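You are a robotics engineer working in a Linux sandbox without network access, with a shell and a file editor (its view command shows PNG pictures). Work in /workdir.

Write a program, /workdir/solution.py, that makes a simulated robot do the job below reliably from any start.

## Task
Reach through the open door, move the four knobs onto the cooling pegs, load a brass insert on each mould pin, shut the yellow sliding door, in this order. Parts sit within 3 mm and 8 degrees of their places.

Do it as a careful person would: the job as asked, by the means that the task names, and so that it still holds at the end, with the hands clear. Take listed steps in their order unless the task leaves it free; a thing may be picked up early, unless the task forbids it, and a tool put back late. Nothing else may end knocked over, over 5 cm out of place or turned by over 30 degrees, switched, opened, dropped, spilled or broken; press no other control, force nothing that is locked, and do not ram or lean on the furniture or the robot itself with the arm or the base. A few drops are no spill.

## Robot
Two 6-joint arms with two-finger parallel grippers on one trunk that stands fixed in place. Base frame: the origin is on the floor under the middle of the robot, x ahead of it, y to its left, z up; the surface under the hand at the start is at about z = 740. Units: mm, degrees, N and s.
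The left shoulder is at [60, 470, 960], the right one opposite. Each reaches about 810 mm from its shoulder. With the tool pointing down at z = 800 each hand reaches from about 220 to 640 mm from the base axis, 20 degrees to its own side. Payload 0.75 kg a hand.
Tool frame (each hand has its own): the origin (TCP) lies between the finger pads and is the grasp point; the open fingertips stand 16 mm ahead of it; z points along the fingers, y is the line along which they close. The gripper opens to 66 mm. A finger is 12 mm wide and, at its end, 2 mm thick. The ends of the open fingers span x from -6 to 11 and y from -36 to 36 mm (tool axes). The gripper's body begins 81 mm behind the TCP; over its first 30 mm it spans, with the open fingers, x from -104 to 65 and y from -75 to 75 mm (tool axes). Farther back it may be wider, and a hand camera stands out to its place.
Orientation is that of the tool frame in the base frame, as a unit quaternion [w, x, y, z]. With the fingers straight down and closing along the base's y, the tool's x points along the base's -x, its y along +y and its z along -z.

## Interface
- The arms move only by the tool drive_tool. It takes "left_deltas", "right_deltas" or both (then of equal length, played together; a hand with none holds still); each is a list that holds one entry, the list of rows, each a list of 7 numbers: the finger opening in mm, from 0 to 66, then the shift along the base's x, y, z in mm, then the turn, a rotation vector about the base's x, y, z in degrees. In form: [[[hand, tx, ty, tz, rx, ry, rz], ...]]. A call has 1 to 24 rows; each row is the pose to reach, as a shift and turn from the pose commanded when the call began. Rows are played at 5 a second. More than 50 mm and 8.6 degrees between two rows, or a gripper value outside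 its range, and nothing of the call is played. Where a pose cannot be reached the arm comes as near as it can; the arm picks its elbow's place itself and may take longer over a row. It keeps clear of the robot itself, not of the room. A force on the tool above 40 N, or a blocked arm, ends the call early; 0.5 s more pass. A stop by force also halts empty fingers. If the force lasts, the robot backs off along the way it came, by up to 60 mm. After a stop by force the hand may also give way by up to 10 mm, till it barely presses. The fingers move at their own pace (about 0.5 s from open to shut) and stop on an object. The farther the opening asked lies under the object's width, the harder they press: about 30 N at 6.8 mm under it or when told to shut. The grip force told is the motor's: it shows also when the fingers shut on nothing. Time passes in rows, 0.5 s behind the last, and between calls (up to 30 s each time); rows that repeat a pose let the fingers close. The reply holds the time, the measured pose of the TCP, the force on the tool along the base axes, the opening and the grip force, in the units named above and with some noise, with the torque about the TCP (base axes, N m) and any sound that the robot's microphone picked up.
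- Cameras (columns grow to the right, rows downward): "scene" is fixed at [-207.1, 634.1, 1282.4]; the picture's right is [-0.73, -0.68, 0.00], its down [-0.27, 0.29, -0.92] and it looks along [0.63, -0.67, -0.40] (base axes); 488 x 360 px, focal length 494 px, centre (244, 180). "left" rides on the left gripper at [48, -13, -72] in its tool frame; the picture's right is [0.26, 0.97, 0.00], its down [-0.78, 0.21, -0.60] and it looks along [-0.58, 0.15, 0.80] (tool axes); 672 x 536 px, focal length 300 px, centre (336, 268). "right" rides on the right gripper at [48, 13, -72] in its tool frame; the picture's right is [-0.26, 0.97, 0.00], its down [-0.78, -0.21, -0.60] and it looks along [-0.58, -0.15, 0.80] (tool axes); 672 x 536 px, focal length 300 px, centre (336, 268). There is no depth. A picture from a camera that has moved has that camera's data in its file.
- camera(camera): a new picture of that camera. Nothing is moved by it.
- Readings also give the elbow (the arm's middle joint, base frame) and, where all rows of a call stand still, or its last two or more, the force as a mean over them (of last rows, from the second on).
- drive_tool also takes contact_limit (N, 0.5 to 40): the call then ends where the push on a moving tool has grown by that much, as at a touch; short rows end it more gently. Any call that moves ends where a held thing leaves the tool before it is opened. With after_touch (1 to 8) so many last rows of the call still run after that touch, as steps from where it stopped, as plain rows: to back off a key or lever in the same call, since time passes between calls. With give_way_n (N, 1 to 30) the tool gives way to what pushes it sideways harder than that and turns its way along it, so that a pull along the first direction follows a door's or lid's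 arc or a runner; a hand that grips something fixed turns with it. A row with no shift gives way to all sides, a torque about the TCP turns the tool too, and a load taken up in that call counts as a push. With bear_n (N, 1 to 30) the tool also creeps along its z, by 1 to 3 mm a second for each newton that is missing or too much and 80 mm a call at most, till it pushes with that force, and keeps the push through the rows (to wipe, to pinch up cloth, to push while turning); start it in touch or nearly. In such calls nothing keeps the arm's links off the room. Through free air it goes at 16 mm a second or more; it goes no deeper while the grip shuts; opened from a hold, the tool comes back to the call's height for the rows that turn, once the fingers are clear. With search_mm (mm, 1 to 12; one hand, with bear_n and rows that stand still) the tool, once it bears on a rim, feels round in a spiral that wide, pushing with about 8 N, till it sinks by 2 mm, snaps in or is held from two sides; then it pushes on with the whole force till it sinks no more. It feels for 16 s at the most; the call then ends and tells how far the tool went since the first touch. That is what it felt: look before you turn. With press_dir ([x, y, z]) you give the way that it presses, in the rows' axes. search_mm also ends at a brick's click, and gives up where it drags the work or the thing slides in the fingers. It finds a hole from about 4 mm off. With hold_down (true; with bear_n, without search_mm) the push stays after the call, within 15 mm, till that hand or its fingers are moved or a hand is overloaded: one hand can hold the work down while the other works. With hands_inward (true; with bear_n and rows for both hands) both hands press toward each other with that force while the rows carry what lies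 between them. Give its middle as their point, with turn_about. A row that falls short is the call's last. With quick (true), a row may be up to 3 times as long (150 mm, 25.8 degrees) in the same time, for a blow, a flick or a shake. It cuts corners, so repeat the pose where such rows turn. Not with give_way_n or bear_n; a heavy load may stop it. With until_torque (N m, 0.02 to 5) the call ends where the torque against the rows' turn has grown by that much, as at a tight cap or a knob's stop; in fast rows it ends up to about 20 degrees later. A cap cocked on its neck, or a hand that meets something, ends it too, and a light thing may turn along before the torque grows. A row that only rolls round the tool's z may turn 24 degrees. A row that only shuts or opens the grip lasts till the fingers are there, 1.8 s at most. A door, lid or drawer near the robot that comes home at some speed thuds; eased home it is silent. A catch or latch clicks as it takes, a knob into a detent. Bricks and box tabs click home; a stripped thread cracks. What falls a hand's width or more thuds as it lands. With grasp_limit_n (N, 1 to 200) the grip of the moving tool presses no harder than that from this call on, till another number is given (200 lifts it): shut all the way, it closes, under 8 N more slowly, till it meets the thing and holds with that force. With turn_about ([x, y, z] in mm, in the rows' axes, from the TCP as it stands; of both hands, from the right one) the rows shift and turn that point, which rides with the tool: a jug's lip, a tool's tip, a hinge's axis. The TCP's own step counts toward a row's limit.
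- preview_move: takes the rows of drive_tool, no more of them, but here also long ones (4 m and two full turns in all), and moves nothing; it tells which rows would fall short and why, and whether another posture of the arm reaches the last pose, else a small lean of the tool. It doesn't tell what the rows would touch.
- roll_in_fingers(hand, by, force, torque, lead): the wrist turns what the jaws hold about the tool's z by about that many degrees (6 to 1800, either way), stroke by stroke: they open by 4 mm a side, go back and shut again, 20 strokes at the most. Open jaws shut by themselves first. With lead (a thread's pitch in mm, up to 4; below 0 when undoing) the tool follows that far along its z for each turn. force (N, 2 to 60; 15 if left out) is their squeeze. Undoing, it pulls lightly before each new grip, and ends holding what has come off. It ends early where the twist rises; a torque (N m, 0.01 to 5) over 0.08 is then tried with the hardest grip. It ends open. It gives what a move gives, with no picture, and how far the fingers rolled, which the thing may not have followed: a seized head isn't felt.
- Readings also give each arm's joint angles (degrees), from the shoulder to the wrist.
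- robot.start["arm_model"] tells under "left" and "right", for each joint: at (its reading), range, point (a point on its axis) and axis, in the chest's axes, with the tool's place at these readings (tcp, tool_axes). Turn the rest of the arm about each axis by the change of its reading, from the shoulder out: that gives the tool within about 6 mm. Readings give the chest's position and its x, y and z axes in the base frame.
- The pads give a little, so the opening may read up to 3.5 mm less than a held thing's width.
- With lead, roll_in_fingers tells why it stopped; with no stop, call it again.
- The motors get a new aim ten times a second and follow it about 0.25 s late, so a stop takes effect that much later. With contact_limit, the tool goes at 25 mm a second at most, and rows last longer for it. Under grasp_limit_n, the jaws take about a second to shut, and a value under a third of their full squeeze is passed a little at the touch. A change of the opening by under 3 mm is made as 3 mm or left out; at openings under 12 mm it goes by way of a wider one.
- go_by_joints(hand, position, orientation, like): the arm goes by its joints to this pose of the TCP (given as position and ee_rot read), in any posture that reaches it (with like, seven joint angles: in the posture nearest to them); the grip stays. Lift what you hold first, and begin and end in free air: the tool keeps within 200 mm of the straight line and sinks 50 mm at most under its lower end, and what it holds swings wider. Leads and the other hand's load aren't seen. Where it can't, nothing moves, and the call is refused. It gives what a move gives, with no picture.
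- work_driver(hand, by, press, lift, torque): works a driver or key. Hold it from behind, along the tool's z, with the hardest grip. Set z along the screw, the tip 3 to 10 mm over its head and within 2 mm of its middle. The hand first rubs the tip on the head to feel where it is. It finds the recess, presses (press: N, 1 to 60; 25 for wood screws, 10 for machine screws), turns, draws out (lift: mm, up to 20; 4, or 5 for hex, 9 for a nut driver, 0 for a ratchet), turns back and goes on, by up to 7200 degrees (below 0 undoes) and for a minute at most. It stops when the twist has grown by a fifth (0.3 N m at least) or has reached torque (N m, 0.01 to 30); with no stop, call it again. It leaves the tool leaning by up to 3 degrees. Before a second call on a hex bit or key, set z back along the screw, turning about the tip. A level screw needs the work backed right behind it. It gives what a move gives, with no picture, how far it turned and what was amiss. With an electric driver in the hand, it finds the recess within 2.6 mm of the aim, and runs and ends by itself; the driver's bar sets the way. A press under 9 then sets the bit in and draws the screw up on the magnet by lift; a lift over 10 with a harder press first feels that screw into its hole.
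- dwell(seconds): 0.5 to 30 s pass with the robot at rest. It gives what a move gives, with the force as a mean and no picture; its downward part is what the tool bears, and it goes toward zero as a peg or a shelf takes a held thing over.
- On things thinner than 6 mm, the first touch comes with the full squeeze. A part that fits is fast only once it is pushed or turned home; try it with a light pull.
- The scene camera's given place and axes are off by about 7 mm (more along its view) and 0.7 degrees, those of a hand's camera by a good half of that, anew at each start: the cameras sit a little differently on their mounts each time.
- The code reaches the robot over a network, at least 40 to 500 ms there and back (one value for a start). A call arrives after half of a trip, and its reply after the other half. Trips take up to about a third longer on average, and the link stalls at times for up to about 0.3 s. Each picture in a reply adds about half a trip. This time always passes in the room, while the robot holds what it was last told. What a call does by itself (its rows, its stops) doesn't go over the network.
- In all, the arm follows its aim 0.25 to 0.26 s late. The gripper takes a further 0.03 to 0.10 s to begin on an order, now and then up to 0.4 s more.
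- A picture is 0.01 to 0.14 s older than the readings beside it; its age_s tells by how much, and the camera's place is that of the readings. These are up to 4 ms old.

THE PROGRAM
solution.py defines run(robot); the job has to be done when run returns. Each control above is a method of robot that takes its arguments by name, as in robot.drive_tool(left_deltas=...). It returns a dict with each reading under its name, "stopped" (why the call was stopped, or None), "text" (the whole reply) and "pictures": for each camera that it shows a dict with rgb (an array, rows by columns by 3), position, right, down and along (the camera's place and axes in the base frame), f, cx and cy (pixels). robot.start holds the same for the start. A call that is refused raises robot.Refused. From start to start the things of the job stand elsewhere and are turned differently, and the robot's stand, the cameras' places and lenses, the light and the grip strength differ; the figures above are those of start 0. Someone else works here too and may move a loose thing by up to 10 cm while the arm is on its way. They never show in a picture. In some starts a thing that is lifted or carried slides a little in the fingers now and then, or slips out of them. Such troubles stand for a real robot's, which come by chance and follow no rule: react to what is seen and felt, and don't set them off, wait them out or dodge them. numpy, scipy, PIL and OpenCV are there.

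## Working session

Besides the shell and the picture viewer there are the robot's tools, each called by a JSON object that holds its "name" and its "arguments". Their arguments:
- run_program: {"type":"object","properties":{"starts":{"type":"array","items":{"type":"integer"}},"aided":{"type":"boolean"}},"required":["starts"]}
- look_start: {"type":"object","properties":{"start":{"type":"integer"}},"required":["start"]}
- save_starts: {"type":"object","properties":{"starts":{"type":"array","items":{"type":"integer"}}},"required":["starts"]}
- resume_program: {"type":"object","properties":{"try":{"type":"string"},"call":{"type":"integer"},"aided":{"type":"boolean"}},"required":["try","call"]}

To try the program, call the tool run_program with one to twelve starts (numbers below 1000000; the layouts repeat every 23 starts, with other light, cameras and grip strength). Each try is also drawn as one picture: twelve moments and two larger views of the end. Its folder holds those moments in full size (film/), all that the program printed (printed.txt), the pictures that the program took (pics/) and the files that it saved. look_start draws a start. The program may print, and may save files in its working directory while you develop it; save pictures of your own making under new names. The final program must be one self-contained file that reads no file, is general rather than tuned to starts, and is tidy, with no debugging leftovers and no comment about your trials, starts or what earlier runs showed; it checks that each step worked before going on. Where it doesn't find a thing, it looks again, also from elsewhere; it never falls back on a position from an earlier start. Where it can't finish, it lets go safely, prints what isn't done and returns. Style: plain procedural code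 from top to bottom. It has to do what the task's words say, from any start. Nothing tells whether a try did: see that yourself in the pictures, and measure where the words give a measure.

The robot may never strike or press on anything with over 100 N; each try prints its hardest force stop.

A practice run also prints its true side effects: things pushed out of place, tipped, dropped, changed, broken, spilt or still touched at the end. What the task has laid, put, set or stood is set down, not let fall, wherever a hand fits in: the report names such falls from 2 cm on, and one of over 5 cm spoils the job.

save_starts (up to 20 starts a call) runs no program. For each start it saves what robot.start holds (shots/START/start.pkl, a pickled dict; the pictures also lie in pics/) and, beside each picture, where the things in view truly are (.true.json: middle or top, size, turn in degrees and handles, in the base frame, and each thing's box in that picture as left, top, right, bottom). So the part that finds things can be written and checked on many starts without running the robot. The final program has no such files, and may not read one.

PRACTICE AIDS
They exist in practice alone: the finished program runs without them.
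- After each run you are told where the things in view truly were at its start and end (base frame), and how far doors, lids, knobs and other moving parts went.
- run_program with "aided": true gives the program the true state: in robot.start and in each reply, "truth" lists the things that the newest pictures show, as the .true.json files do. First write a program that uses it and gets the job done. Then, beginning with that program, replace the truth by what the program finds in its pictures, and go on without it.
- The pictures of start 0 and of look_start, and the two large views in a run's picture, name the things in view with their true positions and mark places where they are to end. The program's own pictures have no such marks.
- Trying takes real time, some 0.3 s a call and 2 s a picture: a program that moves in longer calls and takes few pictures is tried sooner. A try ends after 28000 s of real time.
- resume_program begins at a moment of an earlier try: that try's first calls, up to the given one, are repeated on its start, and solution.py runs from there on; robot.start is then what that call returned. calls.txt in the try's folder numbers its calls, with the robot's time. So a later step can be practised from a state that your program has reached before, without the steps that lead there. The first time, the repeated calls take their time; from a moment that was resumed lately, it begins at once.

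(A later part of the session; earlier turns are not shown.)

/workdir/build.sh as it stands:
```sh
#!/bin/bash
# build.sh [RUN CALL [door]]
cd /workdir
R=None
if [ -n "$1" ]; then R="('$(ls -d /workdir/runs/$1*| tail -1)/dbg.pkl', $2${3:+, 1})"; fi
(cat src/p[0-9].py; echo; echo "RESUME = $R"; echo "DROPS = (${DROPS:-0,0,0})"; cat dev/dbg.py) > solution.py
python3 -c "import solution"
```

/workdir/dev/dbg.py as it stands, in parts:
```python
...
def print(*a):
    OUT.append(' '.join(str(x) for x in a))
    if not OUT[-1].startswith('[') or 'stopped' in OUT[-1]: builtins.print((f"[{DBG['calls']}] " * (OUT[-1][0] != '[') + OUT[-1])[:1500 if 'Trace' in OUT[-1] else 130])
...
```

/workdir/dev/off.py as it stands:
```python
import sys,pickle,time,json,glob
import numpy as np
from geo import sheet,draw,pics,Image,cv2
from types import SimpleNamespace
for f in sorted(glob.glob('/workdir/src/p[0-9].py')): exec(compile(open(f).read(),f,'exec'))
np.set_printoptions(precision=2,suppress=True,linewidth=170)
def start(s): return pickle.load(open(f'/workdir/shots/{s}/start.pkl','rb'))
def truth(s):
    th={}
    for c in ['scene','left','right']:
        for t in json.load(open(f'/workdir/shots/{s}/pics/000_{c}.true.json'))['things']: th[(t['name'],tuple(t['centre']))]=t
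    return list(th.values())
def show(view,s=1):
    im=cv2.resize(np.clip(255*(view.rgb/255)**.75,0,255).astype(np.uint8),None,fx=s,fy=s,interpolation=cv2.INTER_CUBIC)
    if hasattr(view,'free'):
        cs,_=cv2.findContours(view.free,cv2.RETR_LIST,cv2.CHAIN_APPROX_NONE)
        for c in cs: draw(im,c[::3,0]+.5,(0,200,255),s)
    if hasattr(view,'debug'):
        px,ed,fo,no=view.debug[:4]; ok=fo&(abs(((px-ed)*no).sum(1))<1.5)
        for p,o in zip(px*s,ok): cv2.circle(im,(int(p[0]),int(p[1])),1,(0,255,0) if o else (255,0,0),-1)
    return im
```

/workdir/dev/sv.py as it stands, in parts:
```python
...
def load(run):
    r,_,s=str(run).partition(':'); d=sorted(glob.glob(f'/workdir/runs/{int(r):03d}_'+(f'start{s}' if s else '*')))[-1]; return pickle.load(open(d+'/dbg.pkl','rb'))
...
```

```bash
cd /workdir && cat src/p5.py
```

```text
# ---------------------------------------------------------------------------------------------
# Looking round
# ---------------------------------------------------------------------------------------------
def inspect(world, spot):
    """Take a picture of a point (base frame) from 200 mm or more, with the arm that best can.
    Returns the view, or None if there is no good one."""
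    attitudes = hand_attitude(YAWS[::2, None], np.arange(-10.0, 41.0, 10.0)).reshape(-1, 3, 3)
    choices = []
    for arm, farther in product(world.arms, (0.0, 1.0)):
        positions = spot - attitudes @ (np.array([24.0, 0.0, 135.0]) + farther * np.array([-8, 0, 70]))
        costs = pose_costs(world, arm, solids(world), positions, attitudes, 130.0, (-15.0, 0.0))
        eyes = positions + attitudes @ arm.mount[0]
        costs += ((angle_between(eyes - spot, UP) - 22) / 15) ** 2 + 0.7 * arm.parked + 3 * farther
        hidden = distance_to(solids(world, world.parts, keep_free=False),
                             np.linspace(spot + 25 * UP, eyes, 25)).min(0) < 3
        best = np.argmin(np.where(hidden, np.inf, costs))
        choices.append((np.inf if hidden[best] else costs[best], arm, positions[best], attitudes[best]))
    cost, arm, position, attitude = cheapest(choices)
    if cost == np.inf:
        return None
    travel(world, arm, position, attitude, 66.0)
    try:
        return look(world, arm)
    except Setback:
        return None


def well_supported(view, frame):
    fitting, shown = view.support[frame]
    return fitting >= 40 and fitting > 0.55 * shown


def fit_machine(world, views):
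    """Find the cameras' mounts and the machine in these views, which take turns between the
    hands. True if the machine fits them."""
    if not all([measure_mount(world, views[k::2]) for k in range(2)]):
        return False
    for view in views:
        measure_attitude(world, view)
    for view in views:
        set_camera(world, view)
    search_frame(world, views, "machine", np.arange(400, 601, 50), np.arange(-250, 251, 50), 50)
    views = [view for view in views if locate(world, view)]
    for view in views:
        study(world, view)
        SEEN(world, view)
    return sum(well_supported(view, "machine") for view in views) >= 2


def find_machine(world):
    """Draw the hands back from the machine and turn them till their pictures show where it is."""
    views = [new_view(arm, world.robot.start["pictures"][arm.name]) for arm in world.arms]
    prior = world.cov
    for x, yaw, lean in ((245, 50, 0), (225, 20, -12), (215, 70, 0), (205, -10, -8), (230, 35, 10)):
        world.state, world.cov, world.parts = np.zeros(len(prior)), prior.copy(), []
        try:
            for arm in world.arms:
                position, axes = forward(arm, arm.q)
                position[0] = x
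                go(world, arm, inverse(arm, position, axes))
                go(world, arm, inverse(arm, position, hand_attitude(-arm.side * yaw, lean)))
            views += [take_view(world, arm) for arm in world.arms]
            if fit_machine(world, views):
                return
        except Setback as trouble:
            print(f"Setback: {trouble}.")
    raise GiveUp("the machine was not found")


def missing(world):
    return [kind for kind in (KNOB, INSERT) if len(parts_of(world, kind)) < 4]


def search(world):
    """Look from place after place till all the parts are known, nearest to the last loss first."""
    spots = [(-160, y, TABLE_Z) for y in (300, 150, 0, -200, 430, -380)]
    spots += [(-10, y, 780) for y in (145, -145)] + [(110, 0, 835), (-270, 150, 740), (-270, -150, 740)]
    spots.insert(0 if among(KNOB, missing(world)) else 4, (0, 0, MOULD_Z))
    if door_aside(world):
        spots = [(x, y, TABLE_Z) for x, y in ((-35, 260), (-10, 400), (80, 280), (-140, 250), (-140, 50))]
    spots = list(placed(world.state, "machine", spots))
    if world.lost_at is not None:
        spots.insert(0, np.append(world.lost_at[:2], floor_under(world, world.lost_at)))
        spots.sort(key=lambda spot: np.linalg.norm((spot - world.lost_at)[:2]))
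    world.searched = True
    for spot in spots:
        if missing(world):
            inspect(world, spot)
            world.lost |= {KNOB.name} if among(KNOB, missing(world)) else set()
    if missing(world):
        world.lost.add(missing(world)[0].name)
        world.setbacks += 2
        raise Setback(f"not all {missing(world)[0].name}s were found")


def look_again(world, parts):
    """Look at each of these parts anew, and forget those that don't show. Where one lies in the
    room kept for the leaflet, the leaflet must stand farther back."""
    for part in parts:
        part.view, part.distance = None, np.inf
    for part in parts:
        before = part.centre
        if part.view is None:
            inspect(world, part.centre)
        x, y, _ = in_machine(world, part.centre)
        if part.view is None:
            forget(world, part)
        elif y < LEAFLET_ROOM[0][1][1] and np.linalg.norm(part.centre - before) < 5:
            back = x + part.kind.radius + 8 - LEAFLET_ROOM[0][0][0]
            world.leaflet_back = max(world.leaflet_back, min(back, 115.0))


# ---------------------------------------------------------------------------------------------
# Taking a part and setting it down
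# ---------------------------------------------------------------------------------------------
def roomy_grip(world, arm, part, attitude, top):
    """The set of the fingers and the grip point, moved a little if that gives them more room."""
    shifts = np.pad(grid(np.linspace(-1, 1, 5), np.linspace(-1, 1, 5)), ((0, 0), (0, 1)))
    choices = []
    for fingers in finger_sets(world, part):
        points = grip_point(part, top) + fingers.slack * shifts + fingers.rise * UP
        lowest = points - attitude @ fingers.pad + (fingers.rises[0] - 1) * UP
        room = clearance(arm, solids(world, [part]), inverse(arm, lowest, attitude), fingers.opening)
        costs = fingers.cost + room_cost(np.minimum(room, 4.5)) + 1.6 * np.linalg.norm(shifts, axis=1)
        choices.append((costs.min(), fingers, points[costs.argmin()]))
    return cheapest(choices)[1:]


def reach_round(world, arm, point, fingers, allowed):
    """Bring the open fingers down to a point or till they bear on something, which may keep them
    off it by as much as allowed."""
    def remaining():
        position, axes = tool_pose(world, arm)
        return point - position - axes @ fingers.pad

    out = way_out(tool_pose(world, arm)[1], fingers.slant)
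    for _ in range(14):
        miss = remaining()
        aside = miss - miss[2] * out
        if np.linalg.norm(aside) < 1.3 and abs(miss[2]) < 1.6:
            break
        nudge(world, arm, aside + out * max(miss[2], -7.0 if np.linalg.norm(aside) < 3.5 else -1.0))
        if np.linalg.norm(remaining() - miss) < 0.6 and np.linalg.norm(arm.force) > 15:
            relax(world, arm)
            break
    NOTE("at grip", remaining(), arm.force)
    if np.linalg.norm(remaining()) > allowed:
        raise Setback("the fingers do not get round the part")


def pick(world, arm, part, attitude, top):
    kind, planned, axis = part.kind, part.centre, part.axis

    def over(height):
        return point - attitude @ fingers.pad + height * way_out(attitude, fingers.slant)

    fingers, point = roomy_grip(world, arm, part, attitude, top)
    travel(world, arm, over(HOVER), attitude, fingers.opening)
    part.distance = np.inf
    if look(world, arm) is not part.view:
        look_again(world, [part])
        raise Setback(f"the {kind.name} is not where it was")
    sense = np.sign(part.axis @ axis) if kind.reversible else 1.0
    if np.linalg.norm(part.centre - planned) > 6 or angle_between(sense * part.axis, axis) > 12:
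        raise Setback(f"the {kind.name} lies otherwise than it seemed")
    if lying(part):
        turn = about(2, np.degrees(np.cross(axis, sense * part.axis)[2]))
        attitude, top = turn @ attitude, turn @ top
    fingers, point = roomy_grip(world, arm, part, attitude, top)
    NOTE("grip", fingers.opening, point - part.centre)
    arm.opening = fingers.opening
    glide(world, arm, over(18.0), attitude)
    reach_round(world, arm, point, fingers, 7.0)
    look(world, arm)
    set_fingers(world, arm, 2 * kind.radius + 4)
    reach_round(world, arm, point, fingers, 4.0)
    position, axes = tool_pose(world, arm)
    set_fingers(world, arm, 0.0)
    NOTE("gap", arm.gap, (part.centre - position) @ axes)
    if not kind.gaps[0] < arm.gap < kind.gaps[1]:
        raise Setback(f"the fingers missed the {kind.name}")
    by_ends = abs(top @ axes[:, 1]) > 0.7
    arm.held = part
    arm.grip = ((part.centre - position) @ axes * [1, 0, 1],
                unit(top @ axes * ([0, 1, 0] if by_ends else [1, 0, 1])))
    carry_along(world, arm)
    glide(world, arm, position + HOVER * way_out(axes, fingers.slant), axes)
    look(world, arm)


def held_miss(world, arm, target):
    """The shift that would bring the held part to rest on a target."""
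    part = arm.held
    to_middle = part.axis * part.kind.half if standing(part) else UP * resting_height(part.kind, part.axis)
    return placed(world.state, *target) + to_middle - part.centre


def tilted_to(attitudes, held_axis, tilt):
    """These attitudes, each turned by as little as gives the held part this tilt."""
    axes = attitudes @ held_axis
    return rotation(unit(np.cross(UP, axes)) * (tilt - angle_between(axes, UP))[..., None]) @ attitudes


def put_costs(world, arm, target, attitudes):
    """What it costs to bring the held part, or the fingertips if they are lower, down on a target
    with each of these attitudes, which all give it one tilt."""
    empty = SimpleNamespace(**{**vars(arm), "held": None})
    tips = np.max((arm.grip[0] - hand_spheres(empty, arm.gap)[0][:12]) @ attitudes[:, 2].T, axis=0)
    heights = np.maximum(resting_height(arm.held.kind, attitudes[0] @ arm.grip[1]), tips)
    positions = placed(world.state, *target) + np.outer(heights, UP) - attitudes @ arm.grip[0]
    costs = pose_costs(world, empty, solids(world), positions, attitudes, arm.gap + RELEASE)
    return costs + (angle_between(attitudes[..., 2], -UP) / 40) ** 2


def put_attitude(world, arm, target, tilt):
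    """The cost and the attitude of the best way to set the held part down with this tilt. A part
    is laid down so that it can be stood up next."""
    kind, foot = arm.held.kind, placed(world.state, *target)
    attitudes = hand_attitude(YAWS[:, None], LEANS).reshape(-1, 3, 3)
    errors = np.abs(angle_between(attitudes @ arm.grip[1], UP) - tilt)
    if errors.min() > 10:
        return np.inf, None
    attitudes = tilted_to(attitudes[errors < errors.min() + 1], arm.grip[1], tilt)
    costs = put_costs(world, arm, target, attitudes)
    if 45 < tilt < 135 and costs.min() < np.inf:
        costs += np.interp(heading_of(attitudes @ arm.grip[1]), YAWS,
                           np.minimum(raising_costs(world, kind, foot), 60), period=360)
    return costs.min(), attitudes[costs.argmin()]


def choose_target(world, arm, wanted):
    """Where and how to set the held part down: upright on the wanted target if it can still go
    there, else on another pin or a free spot, else on its side or head. Returns the target, the
    attitude and the part's tilt."""
    kind = arm.held.kind
    spots = free_spots(world, kind)
    pins = open_pins(world, kind) if kind is world.turn_of else []
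    for tilt, targets in ((0.0, pins + spots), (angle_between(postures(kind)[1], UP), spots), (180.0, spots)):
        choices = []
        for target in targets:
            cost, attitude = put_attitude(world, arm, target, tilt)
            cost += 0 if target == wanted else 6 if target in pins else 25
            choices.append((cost, target, attitude, tilt))
        if cheapest(choices)[0] < np.inf:
            return cheapest(choices)[1:]
    raise Setback(f"there is no place for the {kind.name}")


def lower(world, arm, target, pin, unloaded):
    """Lower the held part over a pin of this height till it is down or bears on something, which
    shows as an upward force above the unloaded reading."""
    stalls, lined_up = 0, 0
    for _ in range(40):
        miss = held_miss(world, arm, target) + SKEW(pin)
        height, aside = -miss[2], np.linalg.norm(miss[:2])
        NOTE("lower", miss, stalls, strain(arm), arm.force)
        if height < 1.0 or stalls >= (2 if height < 4 else 4) or arm.force[2] - unloaded > 8:
            break
        drop = min(3.0 if height > pin - 1 else 4.0, height + 1)
        if height < pin - 4 or not pin:
            miss[:2] = 0
        elif height > pin + 5:
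            drop = min(8.0, height - pin - 3)
        elif aside > 0.9 + 0.1 * lined_up and height > pin + 0.5:
            drop, lined_up = height - pin - 3, lined_up + 1
        nudge(world, arm, np.append(miss[:2], -drop))
        stalls = stalls + 1 if drop >= 2 and height + held_miss(world, arm, target)[2] < 0.8 else 0


def seat(world, arm, target, pin):
    """Lower the held part onto its target. Where it stays on the pin's tip, it bears on that
    lightly and circles till it sinks."""
    unloaded = arm.force[2]
    lower(world, arm, target, pin, unloaded)
    if pin and -held_miss(world, arm, target)[2] > pin - 5:
        relax(world, arm)
        play(world, arm, [arm.command] * 3, bear_n=6.0, search_mm=5.0, press_dir=[0.0, 0.0, -1.0])
        arm.command = arm.q.copy()
        NOTE("felt", held_miss(world, arm, target), arm.force)
        lower(world, arm, target, 0.0, unloaded)
    relax(world, arm)


def put(world, arm, wanted):
    part = arm.held
    target, attitude, tilt = choose_target(world, arm, wanted)
    NOTE("put", target, tilt, attitude[:, 2])
    pin, planned = PIN_HEIGHT.get(target[0], 0.0), put_costs(world, arm, target, attitude[None])[0]

    def above(axes, height):
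        rest = resting_height(part.kind, axes @ arm.grip[1])
        return placed(world.state, *target) + UP * (rest + height) - axes @ arm.grip[0]

    travel(world, arm, above(attitude, HOVER + 6), attitude, 0.0)
    look(world, arm)
    if parts_near(world, part.kind, placed(world.state, *target), 3):
        raise Setback(f"something is in the {part.kind.name}'s place")
    for _ in range(4):
        attitude = tilted_to(tool_pose(world, arm)[1], arm.grip[1], tilt)
        NOTE("put cost", planned, put_costs(world, arm, target, attitude[None])[0])
        if (abs(angle_between(part.axis, UP) - tilt) > 20
                or put_costs(world, arm, target, attitude[None])[0] > planned + 6):
            raise Setback(f"the {part.kind.name} has turned in the fingers")
        glide(world, arm, above(attitude, pin + 13), attitude)
        look(world, arm)
        seat(world, arm, target, pin)
        look(world, arm)
        miss = held_miss(world, arm, target)
        NOTE("down", miss, arm.force)
        if (miss[2] > -7 and np.linalg.norm(miss[:2]) < (5 if pin else 20)
                and abs(angle_between(part.axis, UP) - tilt) < 14):
            break
        lift(world, arm, max(pin + 10 + miss[2], 5.0))
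    else:
        raise Setback(f"the {part.kind.name} does not go down")
    let_go(world, arm)
    world.detours = 0 if pin else world.detours + 1
    if look(world, arm) is not part.view:
        look_again(world, [part])


def let_go(world, arm):
    part, arm.held = arm.held, None
    part.distance = np.inf
    part.axis = min(postures(part.kind), key=lambda axis: angle_between(axis, part.axis))
    set_fingers(world, arm, min(arm.gap + RELEASE, 66.0))
    lift(world, arm, HOVER)


def recover(world, trouble):
    """After a setback: note what was dropped, and bring the working hand up into free air."""
    print(f"Setback: {trouble}.")
    world.setbacks += 1
    for arm in (arm for arm in world.arms if not arm.parked):
        relax(world, arm)
        if arm.held and arm.gap < arm.held.kind.gaps[0]:
            forget(world, arm.held)
            world.lost.add(arm.held.kind.name)
            arm.held = None
        if arm.held is None and arm.opening == 0:
            set_fingers(world, arm, np.clip(arm.gap + RELEASE, 20.0, 66.0))
        position, axes = tool_pose(world, arm)
        ends = np.array([position + rise * way_out(axes, slant) for slant in ((0.0,) if arm.held else (0.0, SLANT))
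                         for rise in range(0, 41, 10)])
        best = np.argmax(np.minimum(clearance(arm, solids(world), inverse(arm, ends, axes), arm.gap), 10))
        if best:
            with suppress(Setback):
                glide(world, arm, ends[best], axes)


def all_seated(world, kind):
    return len({seated_on(world, part) for part in parts_of(world, kind)} - {None}) == 4


def confirm(world, kind):
    """Look at the parts of a kind once more; True if each shows on its pin."""
    for part in parts_of(world, kind):
        part.view, part.distance = None, np.inf
    inspect(world, pin_places(world, kind.goal).mean(0))
    look_again(world, [part for part in parts_of(world, kind) if part.view is None])
    return all_seated(world, kind)


def move_parts(world, kind):
    """Bring the four parts of a kind onto their pins, and see that they are there."""
    world.turn_of, world.setbacks, target = kind, 0, None
    for _ in range(80):
        SNAP(world)
        holding = [arm for arm in world.arms if arm.held]
        try:
            if holding:
                put(world, holding[0], target)
                world.setbacks = max(world.setbacks - 2, 0)
            elif abs(door_gap(world) - world.door_goal) > 10:
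                move_door(world, world.door_goal)
            elif all_seated(world, kind) and not door_aside(world):
                if confirm(world, kind):
                    return
            elif missing(world) and not world.searched:
                search(world)
            elif not loose_parts(world, kind):
                world.door_goal = DOOR_WIDE if door_aside(world) else DOOR_AJAR
                world.searched, world.lost_at = False, None
            else:
                job = next_job(world, kind)
                if job[0] == np.inf:
                    look_again(world, loose_parts(world, kind))
                    raise Setback(f"no {kind.name} can be reached")
                _, arm, part, attitude, top, target = job
                NOTE("job", job[0], arm.name, part.kind.name, part.centre, part.axis, target, attitude[:, 2])
                pick(world, arm, part, attitude, top)
        except Setback as trouble:
            recover(world, trouble)
            if world.setbacks > 14:
                break
    raise GiveUp(f"not all {kind.name}s are on their pins")


# ---------------------------------------------------------------------------------------------
# The door
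# ---------------------------------------------------------------------------------------------
def door_way(world, goal):
    """The direction in which the door slides to come to this gap."""
    return np.sign(goal - door_gap(world)) * frame_pose(world.state, "door")[1][:, 1]


def handle_pose(world, axes):
    """Where the TCP is when it holds the handle."""
    return placed(world.state, "door", HANDLE) - axes @ HANDLE_GRIP


def door_job(world, goal):
    """The arm and attitude that can slide the door farthest toward a gap, and how far that is."""
    slides = np.linspace(0, abs(goal - door_gap(world)) + 10, 14)
    moving, fixed = solids(world, ["handle"]), solids(world, DOOR_BOXES)
    jobs = []
    for arm, yaw, lean in product(world.arms, np.arange(-70, 71, 10), np.arange(30, 81, 10)):
        axes = hand_attitude(yaw, lean)
        joints = inverse(arm, handle_pose(world, axes) + np.outer(slides, door_way(world, goal)), axes)
        before = inverse(arm, handle_pose(world, axes) - np.outer([0, 30, 60], axes[:, 2]), axes)
        if reachable(before).all() and clearance(arm, moving, before, 50.0).min() > 7:
            good = reachable(joints) & (clearance(arm, fixed, joints, 50.0) > 15)
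            good &= np.abs(np.diff(joints, axis=0, prepend=joints[:1])).max(1) < 30
            count = int(np.cumprod(good).sum())
            if count > 2:
                cost = posture_cost(joints[:count]).max() + (yaw / 45) ** 2 + len(slides) - count
                cost += 8 * (count < len(slides)) + 0.7 * world.setbacks * world.random.random()
                jobs.append((cost, arm, axes, slides[count - 1] - 10))
    if not jobs:
        raise Setback("the door's handle cannot be reached")
    return cheapest(jobs)[1:]


def push_door(world, arm, goal):
    """Slide the gripped door to this gap or till it goes no farther; ease it home till it clicks."""
    along, sense = door_way(world, goal), np.sign(goal - door_gap(world))
    stalls, world.clicked = 0, False
    for _ in range(40):
        rest, latched = sense * (goal - door_gap(world)), world.clicked
        if rest < 3 or stalls >= 3 or (stalls and -arm.force @ along > 20) or arm.gap < 5:
            break
        to_home = door_gap(world) if sense < 0 else np.inf
        easing = to_home < 35
        step = min(rest, 4.0 - 2 * latched) if easing else min(rest, to_home - 25, 100.0)
        position, axes = tool_pose(world, arm)
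        glide(world, arm, position + step * along, axes, pace=2.0 if easing else 8.0)
        gone = (tool_pose(world, arm)[0] - position) @ along
        world.state[frame_slice("door").start + 1] += sense * gone
        stalls = stalls + 1 if gone < 1.0 else 0
        NOTE("slide", step, gone, door_gap(world), arm.force, arm.gap)
        if easing and latched:
            break
        if not easing:
            relax(world, arm)


def move_door(world, goal):
    """Slide the door by its handle toward a gap. True if the pictures then show where it stands."""
    arm, axes, reach = door_job(world, goal)
    NOTE("door", arm.name, axes[:, 2], reach, door_gap(world))
    travel(world, arm, handle_pose(world, axes) - 60 * axes[:, 2], axes, 50.0)
    look(world, arm)
    try:
        glide(world, arm, handle_pose(world, axes) - 25 * axes[:, 2], axes)
        glide(world, arm, handle_pose(world, axes), axes)
        for _ in range(2):
            nudge(world, arm, handle_pose(world, axes) - tool_pose(world, arm)[0])
        set_fingers(world, arm, 0.0)
        NOTE("handle gap", arm.gap)
        if not HANDLE_RADIUS < arm.gap < 2 * HANDLE_RADIUS + 6:
            raise Setback("the fingers missed the handle")
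        push_door(world, arm, np.clip(goal, door_gap(world) - reach, door_gap(world) + reach))
    finally:
        world.cov[frame_slice("door"), frame_slice("door")] += np.diag([0.0, 8.0 ** 2, 0.0])
        relax(world, arm)
        set_fingers(world, arm, 50.0)
        position, axes = tool_pose(world, arm)
        glide(world, arm, position - 60 * axes[:, 2], axes)
    views = [look(world, arm), inspect(world, placed(world.state, "door", (-120.0, 195.6, 760.0)))]
    spread = np.sqrt(world.cov.diagonal()[frame_slice("door")][1])
    NOTE("door seen", [view and view.support["door"] for view in views], spread, door_gap(world))
    return spread < 1.5 and any(view and well_supported(view, "door") for view in views)


def shut_door(world):
    world.setbacks = 0
    for _ in range(8):
        SNAP(world)
        try:
            if move_door(world, DOOR_HOME) and door_gap(world) < 3:
                return
        except Setback as trouble:
            recover(world, trouble)
    raise GiveUp("the door is not shut")


# ---------------------------------------------------------------------------------------------
# The job
# ---------------------------------------------------------------------------------------------
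def set_down(world, arm):
    """Put what a hand holds on a free spot or, failing that, straight down."""
    with suppress(Setback):
        put(world, arm, None)
    if arm.held:
        foot = np.append(arm.held.centre[:2], floor_under(world, arm.held.centre))
        with suppress(Setback):
            lower(world, arm, ("machine", in_machine(world, foot)), 0.0, arm.force[2])
        relax(world, arm)
        let_go(world, arm)


def withdraw(world):
    """Let go of everything and take both hands away."""
    for arm in sorted(world.arms, key=lambda arm: arm.parked):
        for _ in range(3):
            try:
                if arm.held:
                    set_down(world, arm)
                if not arm.parked:
                    park(world, arm)
            except Setback as trouble:
                recover(world, trouble)


def run(robot):
    world = new_world(robot)
    try:
        find_machine(world)
    except GiveUp as trouble:
        print(f"Nothing is done: {trouble}.")
        return
    steps = ["the knobs are not all on the cooling pegs", "the inserts are not all on the mould pins",
             "the door is not shut"]
    try:
        move_parts(world, KNOB)
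        steps.pop(0)
        move_parts(world, INSERT)
        move_parts(world, KNOB)
        steps.pop(0)
        shut_door(world)
        steps.pop(0)
    except GiveUp as trouble:
        print(f"Giving up: {trouble}.")
    withdraw(world)
    print("Not done: " + "; ".join(steps) + "." if steps else "Done.")
```

```bash
cd /workdir/dev && cat lv.py sv.py t65.py && python3 -c "
from lv import *
D=load('25:32'); print(list(D['snaps']))
" && sed -n 1,200p ../runs/025_start32/printed.txt | head -60
```

```text
# logged views as live objects
from off import *
from sv import load
def live(D,i,w=None):
    v=D['views'][i]
    if w is None: w=new_world(SimpleNamespace(start=D['start']))
    w.state=v['state'].copy(); w.cov=v['cov'].copy(); arm=w.arms[v['arm']=='right']; arm.q=v['q']; arm.gap=v['gap']
    raw=cv2.imdecode(v['jpg'],1)
    view=SimpleNamespace(arm=arm,q=v['q'],gap=v['gap'],f=v['f'],centre=v['centre'],rgb=cv2.GaussianBlur(raw.astype(np.float32),(0,0),0.7))
    w.parts=[]
    for a in w.arms: a.held=None
    for k,c,ax,h in v['parts']:
        p=SimpleNamespace(kind=KNOB if k=='knob' else INSERT,centre=c.copy(),axis=ax.copy(),doubt=0,distance=np.inf,view=None); w.parts.append(p)
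        if h and v['grip'] is not None: arm.held=p; arm.grip=v['grip']
    set_camera(w,view); view.likeness={kind.name: likeness(view, kind) for kind in (KNOB, INSERT)}; view.grain=grain_of(view)
    return w,view,v
def truths(w,v,name):
    th=v['truth'] or []; door=[t for t in th if 'door' in t['name']]
    return [(np.array(t['centre'],float),t) for t in th if name in t['name']]
# show views of a run with fits:  sv.py RUN v1 v2 ... [-c crop] 
import sys,glob,pickle,numpy as np,cv2
from geo import sheet,draw
np.set_printoptions(precision=1,suppress=True,linewidth=170)
def load(run):
    r,_,s=str(run).partition(':'); d=sorted(glob.glob(f'/workdir/runs/{int(r):03d}_'+(f'start{s}' if s else '*')))[-1]; return pickle.load(open(d+'/dbg.pkl','rb'))
def pic(v,s=1,marks=True,which=None):
    raw=cv2.imdecode(v['jpg'],1)
    im=cv2.resize(np.clip(255*(raw/255)**.8,0,255).astype(np.uint8),None,fx=s,fy=s,interpolation=cv2.INTER_CUBIC)
    if marks:
        px,ed,fo,no=v['debug']; ok=fo&(abs(((px-ed)*no).sum(1))<1.5)
        for p,o in zip(px*s,ok): cv2.circle(im,(int(p[0]),int(p[1])),1,(0,255,0) if o else (255,0,0),-1)
        for w,k,g,c,a,sc,sh,(px,ed,fo,no) in v['fits']:
            if w=='find' and sc<0.45: continue
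            for p,o in zip(px*s,fo): cv2.circle(im,(int(p[0]),int(p[1])),1,(255,0,255) if o else (0,200,255),-1)
    return im
if __name__=='__main__':
    D=load(sys.argv[1]); a=sys.argv[2:]; marks='-n' not in a; a=[x for x in a if x!='-n']
    ids=[int(x) for x in a]
    for i in ids:
        v=D['views'][i]; print(i,'call',v['call'],v['arm'],'gap',v['gap'],'state',v['state'][12*(v['arm']=='right'):][:12],v['state'][24:])
        for w,k,g,c,ax,sc,sh,_ in v['fits']:
            if w!='find' or sc>0.45: print('    ',w,k,g,'->',c,np.round(ax,2).tolist(),'%.2f %.2f'%(sc,sh))
        if v['truth']:
            for t in v['truth']: print('      T',t.get('name'),t.get('centre'),t.get('tilt'),t.get('yaw')) if isinstance(t,dict) else print(t)
    n=len(ids); sheet([pic(D['views'][i],marks=marks) for i in ids],'sv.png',cols=2 if n<=4 else 3,scale=1 if n<=6 else .75)
# regression: check_part and find_parts on logged views against truth
from lv import *
import time
for run in sys.argv[1:]:
    D=load(run); t0=time.time(); bad=0; n=0; found={'knob':0,'insert':0}
    door=[t for v in D['views'] for t in (v['truth'] or []) if 'door' in t['name']]
    off=np.array(door[0]['centre'][:2])+[81,-383.4]
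    for i in range(4,len(D['views']),2):
        w,view,v=live(D,i)
        if not v['truth']: continue
        sh=np.append(w.state[24:26]-off,0)
        def err(p):
            th=[t for t in v['truth'] if p.kind.name in t['name'] and 'rack' not in t['name']]
            if not th: return 999,0
            t=min(th,key=lambda t:np.linalg.norm(t['centre']+sh-p.centre)); a=angle_between(p.axis,UP); tt=t.get('tilt') or 0
            if p.kind is INSERT: a=min(a,180-a); tt=min(tt,180-tt)
            return np.linalg.norm(t['centre']+sh-p.centre),abs(a-tt)
        for p in w.parts:
            if p is view.arm.held: continue
            check_part(w,view,p)
            if p.view is view:
                n+=1; e=err(p)
                if e[0]>7 or e[1]>15: print(run,i,'check',p.kind.name,p.centre,p.axis,'%.2f %.2f'%(p.score,p.shown),np.round(e))
        if i%4==0:
            w.parts=[p for p in w.parts if p is view.arm.held]; k=len(w.parts)
            find_parts(w, view, KNOB, grid(range(-276, 200, 4), range(-500, 600, 4)), postures(KNOB))
            find_parts(w, view, INSERT, grid(range(-276, 200, 3), range(-500, 600, 3)), postures(INSERT))
            for p in w.parts:
                if p is view.arm.held: continue
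                e=err(p); found[p.kind.name]+=1
                if e[0]>7 or e[1]>15: print(run,i,'find',p.kind.name,p.centre,p.axis,'%.2f %.2f'%(p.score,p.shown),np.round(e))
    print(run,'checked',n,found,'%.0fs'%(time.time()-t0),flush=True)
[6, 19, 40, 58, 61, 106, 150, 198, 243]
[58] practice drop in row 10 of 15
[59] Setback: the knob slipped out of the fingers.
[105] Setback: not all knobs were found.
[149] Setback: not all knobs were found.
[197] Setback: not all knobs were found.
[242] Setback: not all knobs were found.
[285] Setback: not all inserts were found.
[286] Giving up: not all knobs are on their pins.
[287] Not done: the knobs are not all on the cooling pegs; the inserts are not all on the mould pins; the door is not shut.
[287] real 530 cpu 242
```

```bash
cd /workdir && ./build.sh 025_start32 61 && sed -n 55,66p runs/025_start32/calls.txt | cut -c1-150
```

```text
55 100.2 s drive_tool
56 101.6 s drive_tool
57 103.9 s drive_tool
58 104.0 s camera
59 108.4 s drive_tool
60 109.8 s drive_tool
61 111.2 s drive_tool
62 113.7 s drive_tool
63 115.1 s drive_tool
64 115.2 s camera
65 121.7 s drive_tool
66 121.8 s camera
```

{"name": "resume_program", "arguments": {"try": "025_start32", "call": 61, "aided": true}}

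```text
start 32: the program ran to its end; ended at 806 s after 398 calls; force stops 0; side effects: none; picture: runs/026_start32/film.png
truly, at the start (base frame, mm): fluted knob middle [455.0, 20.0, 849.0], turned -94.0 degrees; brass insert middle [338.0, -73.0, 749.0], turned 47.0 degrees; fluted knob middle [433.0, -54.0, 849.0], turned -90.0 degrees; brass insert middle [261.0, 317.0, 749.0], turned -81.0 degrees; fluted knob middle [517.0, 33.0, 849.0], turned -90.0 degrees; brass insert middle [375.0, -23.0, 749.0], turned -56.0 degrees; fluted knob middle [517.0, -54.0, 849.0], turned -90.0 degrees; brass insert middle [394.0, -120.0, 763.0], turned -116.0 degrees; yellow sliding door middle [394.0, 373.0, 1003.0], slid to 395.0 (shut 0.0, open 395.0)
truly, at the end (base frame, mm): fluted knob middle [282.0, -95.0, 766.0], turned -123.0 degrees; brass insert middle [517.0, -54.0, 844.0], turned -35.0 degrees; fluted knob middle [282.0, -305.0, 766.0], turned -167.0 degrees; fluted knob middle [282.0, -165.0, 766.0], turned -140.0 degrees; brass insert middle [517.0, 33.0, 844.0], turned -36.0 degrees; fluted knob middle [282.0, -235.0, 766.0], turned -170.0 degrees; yellow sliding door middle [394.0, -22.0, 1003.0], slid to -0.0 (shut 0.0, open 395.0); leaflet middle [559.0, -486.0, 873.0], turned -77.0 degrees
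truly, parts that move: yellow sliding door slides from 0 (shut) to 395 (open) mm: 395 at the start, -0 to 395 on the way, -0 at the end
[142]    the left tool went since the first touch: [-1.3, -2.5, -13.9] | stopped in row 3 (left hand): it sank and bears again, or
[371]    the right tool went since the first touch: [1.1, -1.5, -13.2] | stopped in row 3 (right hand): it sank and bears again, o
[459] Done.
[459] real 354 cpu 52
```

View /workdir/runs/026_start32/film.png

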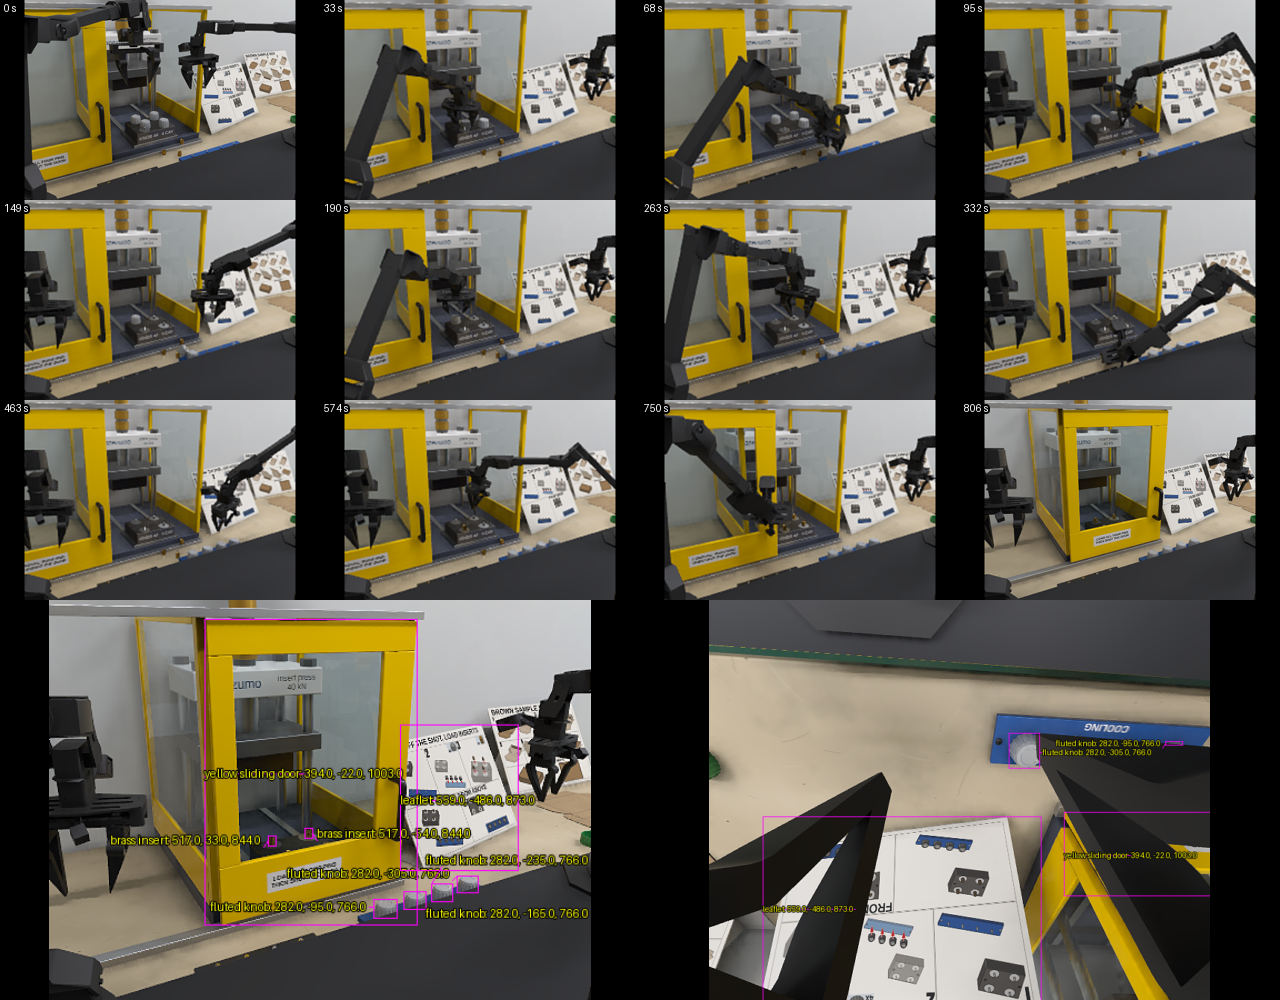

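```bash
cd /workdir && grep -E "job|put \(|grip |gap |held|Setback" runs/026_start32/log.txt | cut -c1-200 | head -60
```

```text
[64] job 2.7 right knob [520.6 -52.  849.1] [-0. -0.  1.] ('cooling', (-193.0, -225.0, 752.0)) [ 0.3  0.3 -0.9]
[66] grip 58.0 [ 0.  0. -3.]
[72] at grip [ 0.9 -0.4  0.6] [-3.8 -4.   0.2]
[74] at grip [-0.1 -1.   0.8] [-6.3 -6.   0.5]
[75] gap 41.3 [ 2.7 -0.5  7.1]
[77] view 3 right 88/115 93/97 0/0 0/0 0/0 K4 I4 held [ 3.2 -0.3  7.1] -24.3 0.1 score 1.08 shown 1.00 ERR [-0.3 -0.3  0.3] tilt 1 1
[77] put ('cooling', (-193.0, -225.0, 752.0)) 0.0 [ 0.3 -0.3 -0.9]
[80] view 4 right 10/14 0/0 52/52 0/0 0/0 K4 I4 held [ 3.1 -0.3  7.2] -24.2 0.1 score 1.18 shown 1.00 ERR [ 0.4 -1.5  1.4] tilt 1 1
[82] view 5 right 9/12 0/0 35/35 0/0 0/0 K4 I4 held [ 3.2 -0.2  7.1] -24.1 0.2 score 1.15 shown 1.00 ERR [ 0.4 -2.   1. ] tilt 1 1
[92] view 6 right 0/0 0/0 36/36 0/0 0/0 K4 I4 held [ 3.1 -0.1  7.3] -24.7 0.3 score 1.17 shown 1.00 ERR [ 1.  -1.2  1.5] tilt 3 3
[95] job 3.7 left knob [519.3  35.1 849.1] [-0. -0.  1.] ('cooling', (-193.0, -155.0, 752.0)) [ 0.5 -0.2 -0.9]
[102] grip 58.0 [ 0.  0. -3.]
[106] at grip [ 0.  -0.2 -0.2] [-6.5  7.3  0.5]
[109] at grip [-0.   1.2 -0.7] [ 3.  -3.6 -2.2]
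[110] gap 39.6 [3.  1.6 8.6]
[112] view 10 left 68/68 122/131 0/0 0/0 0/0 K4 I4 held [2.1 0.4 7.6] -29.3 0.1 score 1.01 shown 1.00 ERR [-1.7  0.7  0. ] tilt 1 1
[112] put ('cooling', (-193.0, -155.0, 752.0)) 0.0 [ 0.2 -0.5 -0.9]
[115] view 11 left 18/18 0/0 48/52 0/0 0/0 K4 I4 held [1.3 0.4 8.5] -30.8 0.2 score 0.94 shown 1.00 ERR [ 0.1 -3.2  2. ] tilt 2 1
[117] view 12 left 13/14 0/0 25/27 0/0 0/0 K4 I4 held [1.4 0.3 8.6] -32.2 0.2 score 0.98 shown 1.00 ERR [-0.2 -3.2  1.2] tilt 2 1
[142]    the left tool went since the first touch: [-1.3, -2.5, -13.9] | stopped in row 3 (left hand): it sank and bears again, or is held from two sides; the commanded pose is now the measured one
[146] view 13 left 10/11 0/0 20/21 0/0 0/0 K4 I4 held [1.4 0.6 8.4] -32.0 0.4 score 0.86 shown 1.00 ERR [ 0.4 -3.4  1.7] tilt 0 0
[149] job 31.8 right knob [330.5 -84.4 760.7] [ 0.3  0.6 -0.7] None [-0.2  0.1 -1. ]
[156] grip 58.0 [-0.9 -1.9  3.6]
[160] at grip [-0.2  0.2 -1.4] [-3.6 -3.   1.9]
[162] at grip [-0.   0.3  0.1] [-4.1 -5.3  1.4]
[163] gap 28.1 [ 3.1  2.6 14.3]
[165] view 17 right 36/37 0/0 48/48 0/0 0/0 K4 I4 held [ 1.3  0.4 14.4] 144.2 57.3 score 1.11 shown 1.00 ERR [ 0.4 -1.1  0.9] tilt 92 95
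[165] put ('machine', (-130.0, 50, 740.0)) 97.4 [ 0.1  0.3 -0.9]
[168] view 18 right 36/99 13/18 0/0 31/35 112/112 K4 I4 held [ 1.2  0.3 14.6] 142.1 57.3 score 0.94 shown 1.00 ERR [-2.  -0.6  0.8] tilt 96 98
[170] view 19 right 49/102 7/7 0/0 12/12 104/109 K4 I4 held [ 1.2  0.2 14.6] -175.5 57.3 score 0.94 shown 1.00 ERR [-1.4 -0.7  0.1] tilt 97 99
[176] view 20 right 37/104 4/4 0/0 9/9 102/107 K4 I4 held [ 1.3  0.2 14.8] -149.0 57.3 score 1.01 shown 1.00 ERR [-1.4 -0.7  0.1] tilt 97 99
[179] job 19.9 right knob [346.5  46.5 760. ] [-1.   0.  -0.1] ('cooling', (-193.0, -295.0, 752.0)) [ 0.8 -0.  -0.6]
[183] grip 58.0 [ 3.  -0.   1.9]
[187] at grip [-0.1  0.7 -0.1] [-1.1 -6.6  3. ]
[189] at grip [-0.3 -0.3 -0.4] [-1.6 -7.1  2.7]
[190] gap 40.8 [ 7.3 -0.3  9.6]
[192] view 24 right 86/94 18/31 0/0 0/0 0/0 K4 I4 held [ 7.  -0.3  9.5] 42.1 0.0 score 0.56 shown 1.00 ERR [-3.6 -1.5  0.9] tilt 97 94
[192] put ('machine', (-130.0, 100, 740.0)) 0.0 [ 0.6  0.3 -0.7]
[197] view 25 right 29/48 11/11 0/0 61/73 26/26 K4 I4 held [ 7.1 -0.  11.4] 33.2 0.1 score 0.28 shown 1.00 ERR [-2.9 -1.5  2.3] tilt 9 4
[199] view 26 right 37/39 0/0 0/0 33/47 1/1 K4 I4 held [ 7.9 -0.1 11.7] 37.2 0.2 score 0.52 shown 1.00 ERR [-2.3 -0.7  2.6] tilt 4 5
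[210] view 27 right 33/34 0/0 0/0 28/46 0/0 K4 I4 held [ 7.5 -0.3 12.2] 33.9 0.3 score 0.93 shown 1.00 ERR [-1.9 -0.8  3. ] tilt 1 0
[221] job 4.2 right knob [347.2  97.2 754. ] [-0. -0.  1.] ('cooling', (-193.0, -295.0, 752.0)) [ 0.3  0.2 -0.9]
[229] grip 58.0 [ 0.  0. -3.]
[234] at grip [-0.2  0.4  0.3] [-3.5 -7.2  2.4]
[236] at grip [-0.5 -0.1 -0.1] [-4.6 -9.1  1.6]
[237] gap 41.3 [ 3.1 -0.1  8. ]
[239] view 32 right 146/156 5/6 0/0 23/44 3/3 K4 I4 held [ 4.1 -0.2  7.2] -19.8 0.1 score 1.30 shown 1.00 ERR [-1.7 -2.3  0.7] tilt 1 1
[239] put ('cooling', (-193.0, -295.0, 752.0)) 0.0 [ 0.3 -0.2 -0.9]
[243] view 33 right 1/5 0/0 24/24 0/0 0/0 K4 I4 held [ 4.6 -0.2  8.4] -20.0 0.1 score 1.06 shown 1.00 ERR [ 2.5 -2.6  1.9] tilt 0 2
[245] view 34 right 0/0 0/0 23/23 0/0 0/0 K4 I4 held [ 4.5 -0.2  8.5] -20.0 0.0 score 1.08 shown 1.00 ERR [ 2.  -1.7  1.2] tilt 0 2
[258] view 35 right 0/0 0/0 20/20 0/0 0/0 K4 I4 held [ 4.3 -0.4  8.4] -20.0 -0.2 score 1.22 shown 1.00 ERR [ 2.7 -2.2  0.8] tilt 4 2
[269] job 2.1 left insert [261.5 319.6 749. ] [-0. -0.  1.] ('mould', (-42.2, 43.6, 835.0)) [-0.2 -0.1 -1. ]
[272] grip 34.0 [-0.  -0.   1.2]
[276] at grip [ 0.4 -0.1 -1.1] [-2.7  0.7  1.3]
[278] at grip [ 0.  -0.4 -0.7] [-3.2  1.1  0.8]
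[279] gap 13.9 [ 3.3  0.3 13.1]
[281] view 42 left 0/0 0/0 14/28 22/27 0/0 K4 I4 held [ 2.4 -0.1 11.9] -17.1 0.1 score 0.70 shown 1.00 ERR [-0.8  0.   0.7] tilt 3 2
[281] put ('mould', (-42.2, 43.6, 835.0)) 0.0 [ 0.2 -0.2 -1. ]
[286] view 43 left 122/157 138/150 19/19 0/0 0/0 K4 I4 held [ 2.4  0.  12.6] -18.3 -0.1 score 1.15 shown 1.00 ERR [-2.4  1.3  1.7] tilt 1 2
[288] view 44 left 105/137 114/130 14/14 0/0 0/0 K4 I4 held [ 2.2  0.1 12.9] -18.9 -0.3 score 1.13 shown 1.00 ERR [-1.5  1.1  1. ] tilt 1 3
```

```bash
cd /workdir && cat runs/025_start26/printed.txt | cut -c1-160; awk -F'[][]' '$2>=335 && $2<=400' runs/025_start26/log.txt | cut -c1-200 | grep -v lower | head -80
```

```text
[55] practice drop in row 2 of 7
[56] Setback: the knob slipped out of the fingers.
[108] practice drop in row 7 of 12
[109] Setback: the knob slipped out of the fingers.
[158] Setback: the knob is not where it was.
[165] Setback: the knob is not where it was.
[348] Setback: the fingers do not get round the part.
[358] Setback: the fingers do not get round the part.
[369] Setback: the fingers do not get round the part.
[379] Setback: the fingers do not get round the part.
[462] Done.
[462] real 383 cpu 80
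[341] view 75 left 102/113 7/8 0/0 0/0 42/42 K4 I4
[341] grip 34.0 [-1.  -0.   1.2]
[348] at grip [-0.5  1.8 -6.8] [-10.1  13.4  23.3]
[350] job 16.7 left insert [371.5  74.6 749. ] [-0. -0.  1.] ('mould', (-42.2, 43.6, 835.0)) [ 0.6  0.1 -0.8]
[352] view 76 left 137/141 4/7 0/0 0/0 40/40 K4 I4
[352] grip 34.0 [-2.  -0.   1.2]
[358] at grip [-0.8  2.1 -7. ] [-6.   4.1 13.9]
[360] job 17.9 left insert [371.6  74.6 749. ] [-0. -0.  1.] ('mould', (-42.2, 43.6, 835.0)) [ 0.6  0.1 -0.8]
[362] view 77 left 111/119 7/7 0/0 0/0 43/43 K4 I4
[362] grip 34.0 [-1.  -0.   1.2]
[369] at grip [-0.1  1.5 -7.2] [-3.7  5.6 11.9]
[371] job 17.3 left insert [371.5  74.6 748.9] [-0. -0.  1.] ('mould', (-42.2, 43.6, 835.0)) [ 0.6  0.1 -0.8]
[373] view 78 left 106/115 7/8 0/0 0/0 44/44 K4 I4
[373] grip 34.0 [-1.  -0.   1.2]
[379] at grip [-0.7  1.4 -7.3] [-1.1  1.4  6.4]
[381] job 16.3 left insert [371.4  74.6 749. ] [-0. -0.  1.] ('mould', (-42.2, 43.6, 835.0)) [ 0.6  0.1 -0.8]
[383] view 79 left 106/114 7/8 0/0 0/0 44/44 K4 I4
[383] grip 34.0 [-1.  -0.   1.2]
[390] at grip [ 0.7  0.4 -6.3] [-4.4  6.2 11.7]
[391] view 80 left 103/113 1/2 0/0 5/5 20/21 K4 I4
[395] at grip [ 2.1 -1.2  0.5] [-2.9  5.1  8.6]
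[396] gap 14.0 [ 1.8 -1.7 13.3]
[398] view 81 left 56/59 22/41 0/0 2/2 40/40 K4 I4 held [ 0.5  0.7 12.5] -42.3 -0.1 score 1.02 shown 1.00 ERR [2.4 0.9 0.6] tilt 4 3
[398] put ('mould', (-42.2, 43.6, 835.0)) 0.0 [ 0.6 -0.2 -0.7]
```

```bash
cd /workdir && cat runs/025_start31/printed.txt | cut -c1-160; grep -E "job|Setback|put \(|drop" runs/025_start31/log.txt | cut -c1-200
```

```text
[65] practice drop in row 2 of 7
[66] Setback: the knob slipped out of the fingers.
[83] practice drop in row 5 of 15
[84] Setback: the knob slipped out of the fingers.
[158]    the left tool went since the first touch: [-3.0, 5.7, -14.6] | stopped in row 3 (left hand): it sank and bears again, or 
[177] Setback: the knob is not where it was.
[224]    stopped in row 5 (left hand): the held thing left the tool; the commanded pose is now the measured one
[224] Setback: the knob slipped out of the fingers.
[246] Setback: the knob has turned in the fingers.
[307]    stopped in row 8 (right hand): the held thing left the tool; the commanded pose is now the measured one
[307] Setback: the knob slipped out of the fingers.
[317] Setback: the knob is not where it was.
[350]    the right tool went since the first touch: [-2.6, -2.6, -14.5] | stopped in row 3 (right hand): it sank and bears again, 
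[544] Done.
[544] real 502 cpu 118
[10] job 1.4 left knob [444.6  10.6 849. ] [-0.  0.  1.] ('cooling', (-193.0, -85.0, 752.0)) [ 0.3 -0.3 -0.9]
[26] put ('cooling', (-193.0, -85.0, 752.0)) 0.0 [ 0.1 -0.4 -0.9]
[48] job 1.6 right knob [424.7 -53.  849. ] [-0. -0.  1.] ('cooling', (-193.0, -225.0, 752.0)) [ 0.2  0.2 -1. ]
[64] put ('cooling', (-193.0, -225.0, 752.0)) 0.0 [ 0.2 -0.2 -1. ]
practice drop in row 2 of 7
Setback: the knob slipped out of the fingers.
[71] job 2.9 right knob [510. -52. 849.] [-0.  0.  1.] ('cooling', (-193.0, -225.0, 752.0)) [ 0.3  0.2 -0.9]
[83] put ('cooling', (-193.0, -225.0, 752.0)) 0.0 [ 0.2 -0.3 -0.9]
practice drop in row 5 of 15
Setback: the knob slipped out of the fingers.
[89] job 2.6 right knob [454.7 -36.5 849. ] [ 0. -0.  1.] ('cooling', (-193.0, -225.0, 752.0)) [ 0.3  0.2 -0.9]
[104] put ('cooling', (-193.0, -225.0, 752.0)) 0.0 [ 0.3 -0.2 -0.9]
[122] job 3.4 left knob [509.8  36.7 849.1] [-0.  0.  1.] ('cooling', (-193.0, -155.0, 752.0)) [ 0.5 -0.2 -0.9]
[139] put ('cooling', (-193.0, -155.0, 752.0)) 0.0 [ 0.2 -0.5 -0.9]
[165] job 35.2 right knob [ 347.6 -189.3  754. ] [-0. -0. -1.] None [ 0.6 -0.3 -0.8]
Setback: the knob is not where it was.
[178] job 35.9 right knob [ 339.3 -161.8  754. ] [-0.  0. -1.] None [ 0.6 -0.1 -0.8]
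[189] put ('machine', (-170, 10.0, 740.0)) 97.4 [-0.1  0.7 -0.7]
[206] job 30.1 left knob [299.5   0.3 760. ] [-0.2  1.  -0.1] None [ 0.  -0.3 -1. ]
[221] put ('machine', (-130.0, 0, 740.0)) 97.4 [ 0.2 -0.1 -1. ]
Setback: the knob slipped out of the fingers.
[229] job 32.9 left knob [315.8  -5.2 754. ] [ 0.  0. -1.] None [ 0.6  0.  -0.8]
[243] put ('machine', (-170, 10.0, 740.0)) 97.4 [ 0.1 -0.7 -0.7]
Setback: the knob has turned in the fingers.
[247] put ('machine', (-170, 10.0, 740.0)) 97.4 [ 0.1 -0.7 -0.7]
[263] job 21.6 right knob [297.   -3.1 760. ] [ 0.2 -1.  -0.1] ('machine', (-130.0, -50, 740.0)) [-0.1  0.7 -0.7]
[278] put ('machine', (-130.0, -50, 740.0)) 0.0 [ 0.6 -0.5 -0.6]
[293] job 2.6 right knob [335.5 -57.1 754.2] [0. 0. 1.] ('cooling', (-193.0, -295.0, 752.0)) [ 0.  0. -1.]
[306] put ('cooling', (-193.0, -295.0, 752.0)) 0.0 [ 0. -0. -1.]
Setback: the knob slipped out of the fingers.
[312] job 3.7 right knob [355.1 -87.7 763.9] [-0.4 -0.2  0.9] ('cooling', (-193.0, -295.0, 752.0)) [ 0.2  0.1 -1. ]
Setback: the knob is not where it was.
[328] job 4.4 right knob [355.4 -89.6 763.3] [-0.5 -0.1  0.9] ('cooling', (-193.0, -295.0, 752.0)) [ 0.3  0.1 -0.9]
[339] put ('cooling', (-193.0, -295.0, 752.0)) 0.0 [ 0. -0. -1.]
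[363] job 0.6 right insert [325.5  58.3 749.1] [-0. -0.  1.] ('mould', (-42.2, -43.6, 835.0)) [ 0.2  0.3 -0.9]
[375] put ('mould', (-42.2, -43.6, 835.0)) 0.0 [ 0.2  0.2 -0.9]
[394] job 0.8 left insert [346.1  94.3 749. ] [-0. -0.  1.] ('mould', (-42.2, 43.6, 835.0)) [ 0.1 -0.1 -1. ]
[408] put ('mould', (-42.2, 43.6, 835.0)) 0.0 [ 0.1 -0.1 -1. ]
[427] job 4.1 left insert [349.8 154.9 749. ] [-0. -0.  1.] ('mould', (42.2, 43.6, 835.0)) [ 0.5  0.2 -0.8]
[440] put ('mould', (42.2, 43.6, 835.0)) 0.0 [ 0.5 -0.3 -0.8]
[458] job 10.7 left insert [306.8 253.6 748.9] [-0. -0.  1.] ('mould', (42.2, -43.6, 835.0)) [ 0.6  0.1 -0.8]
[472] put ('mould', (42.2, -43.6, 835.0)) 0.0 [ 0.3 -0.4 -0.8]
```

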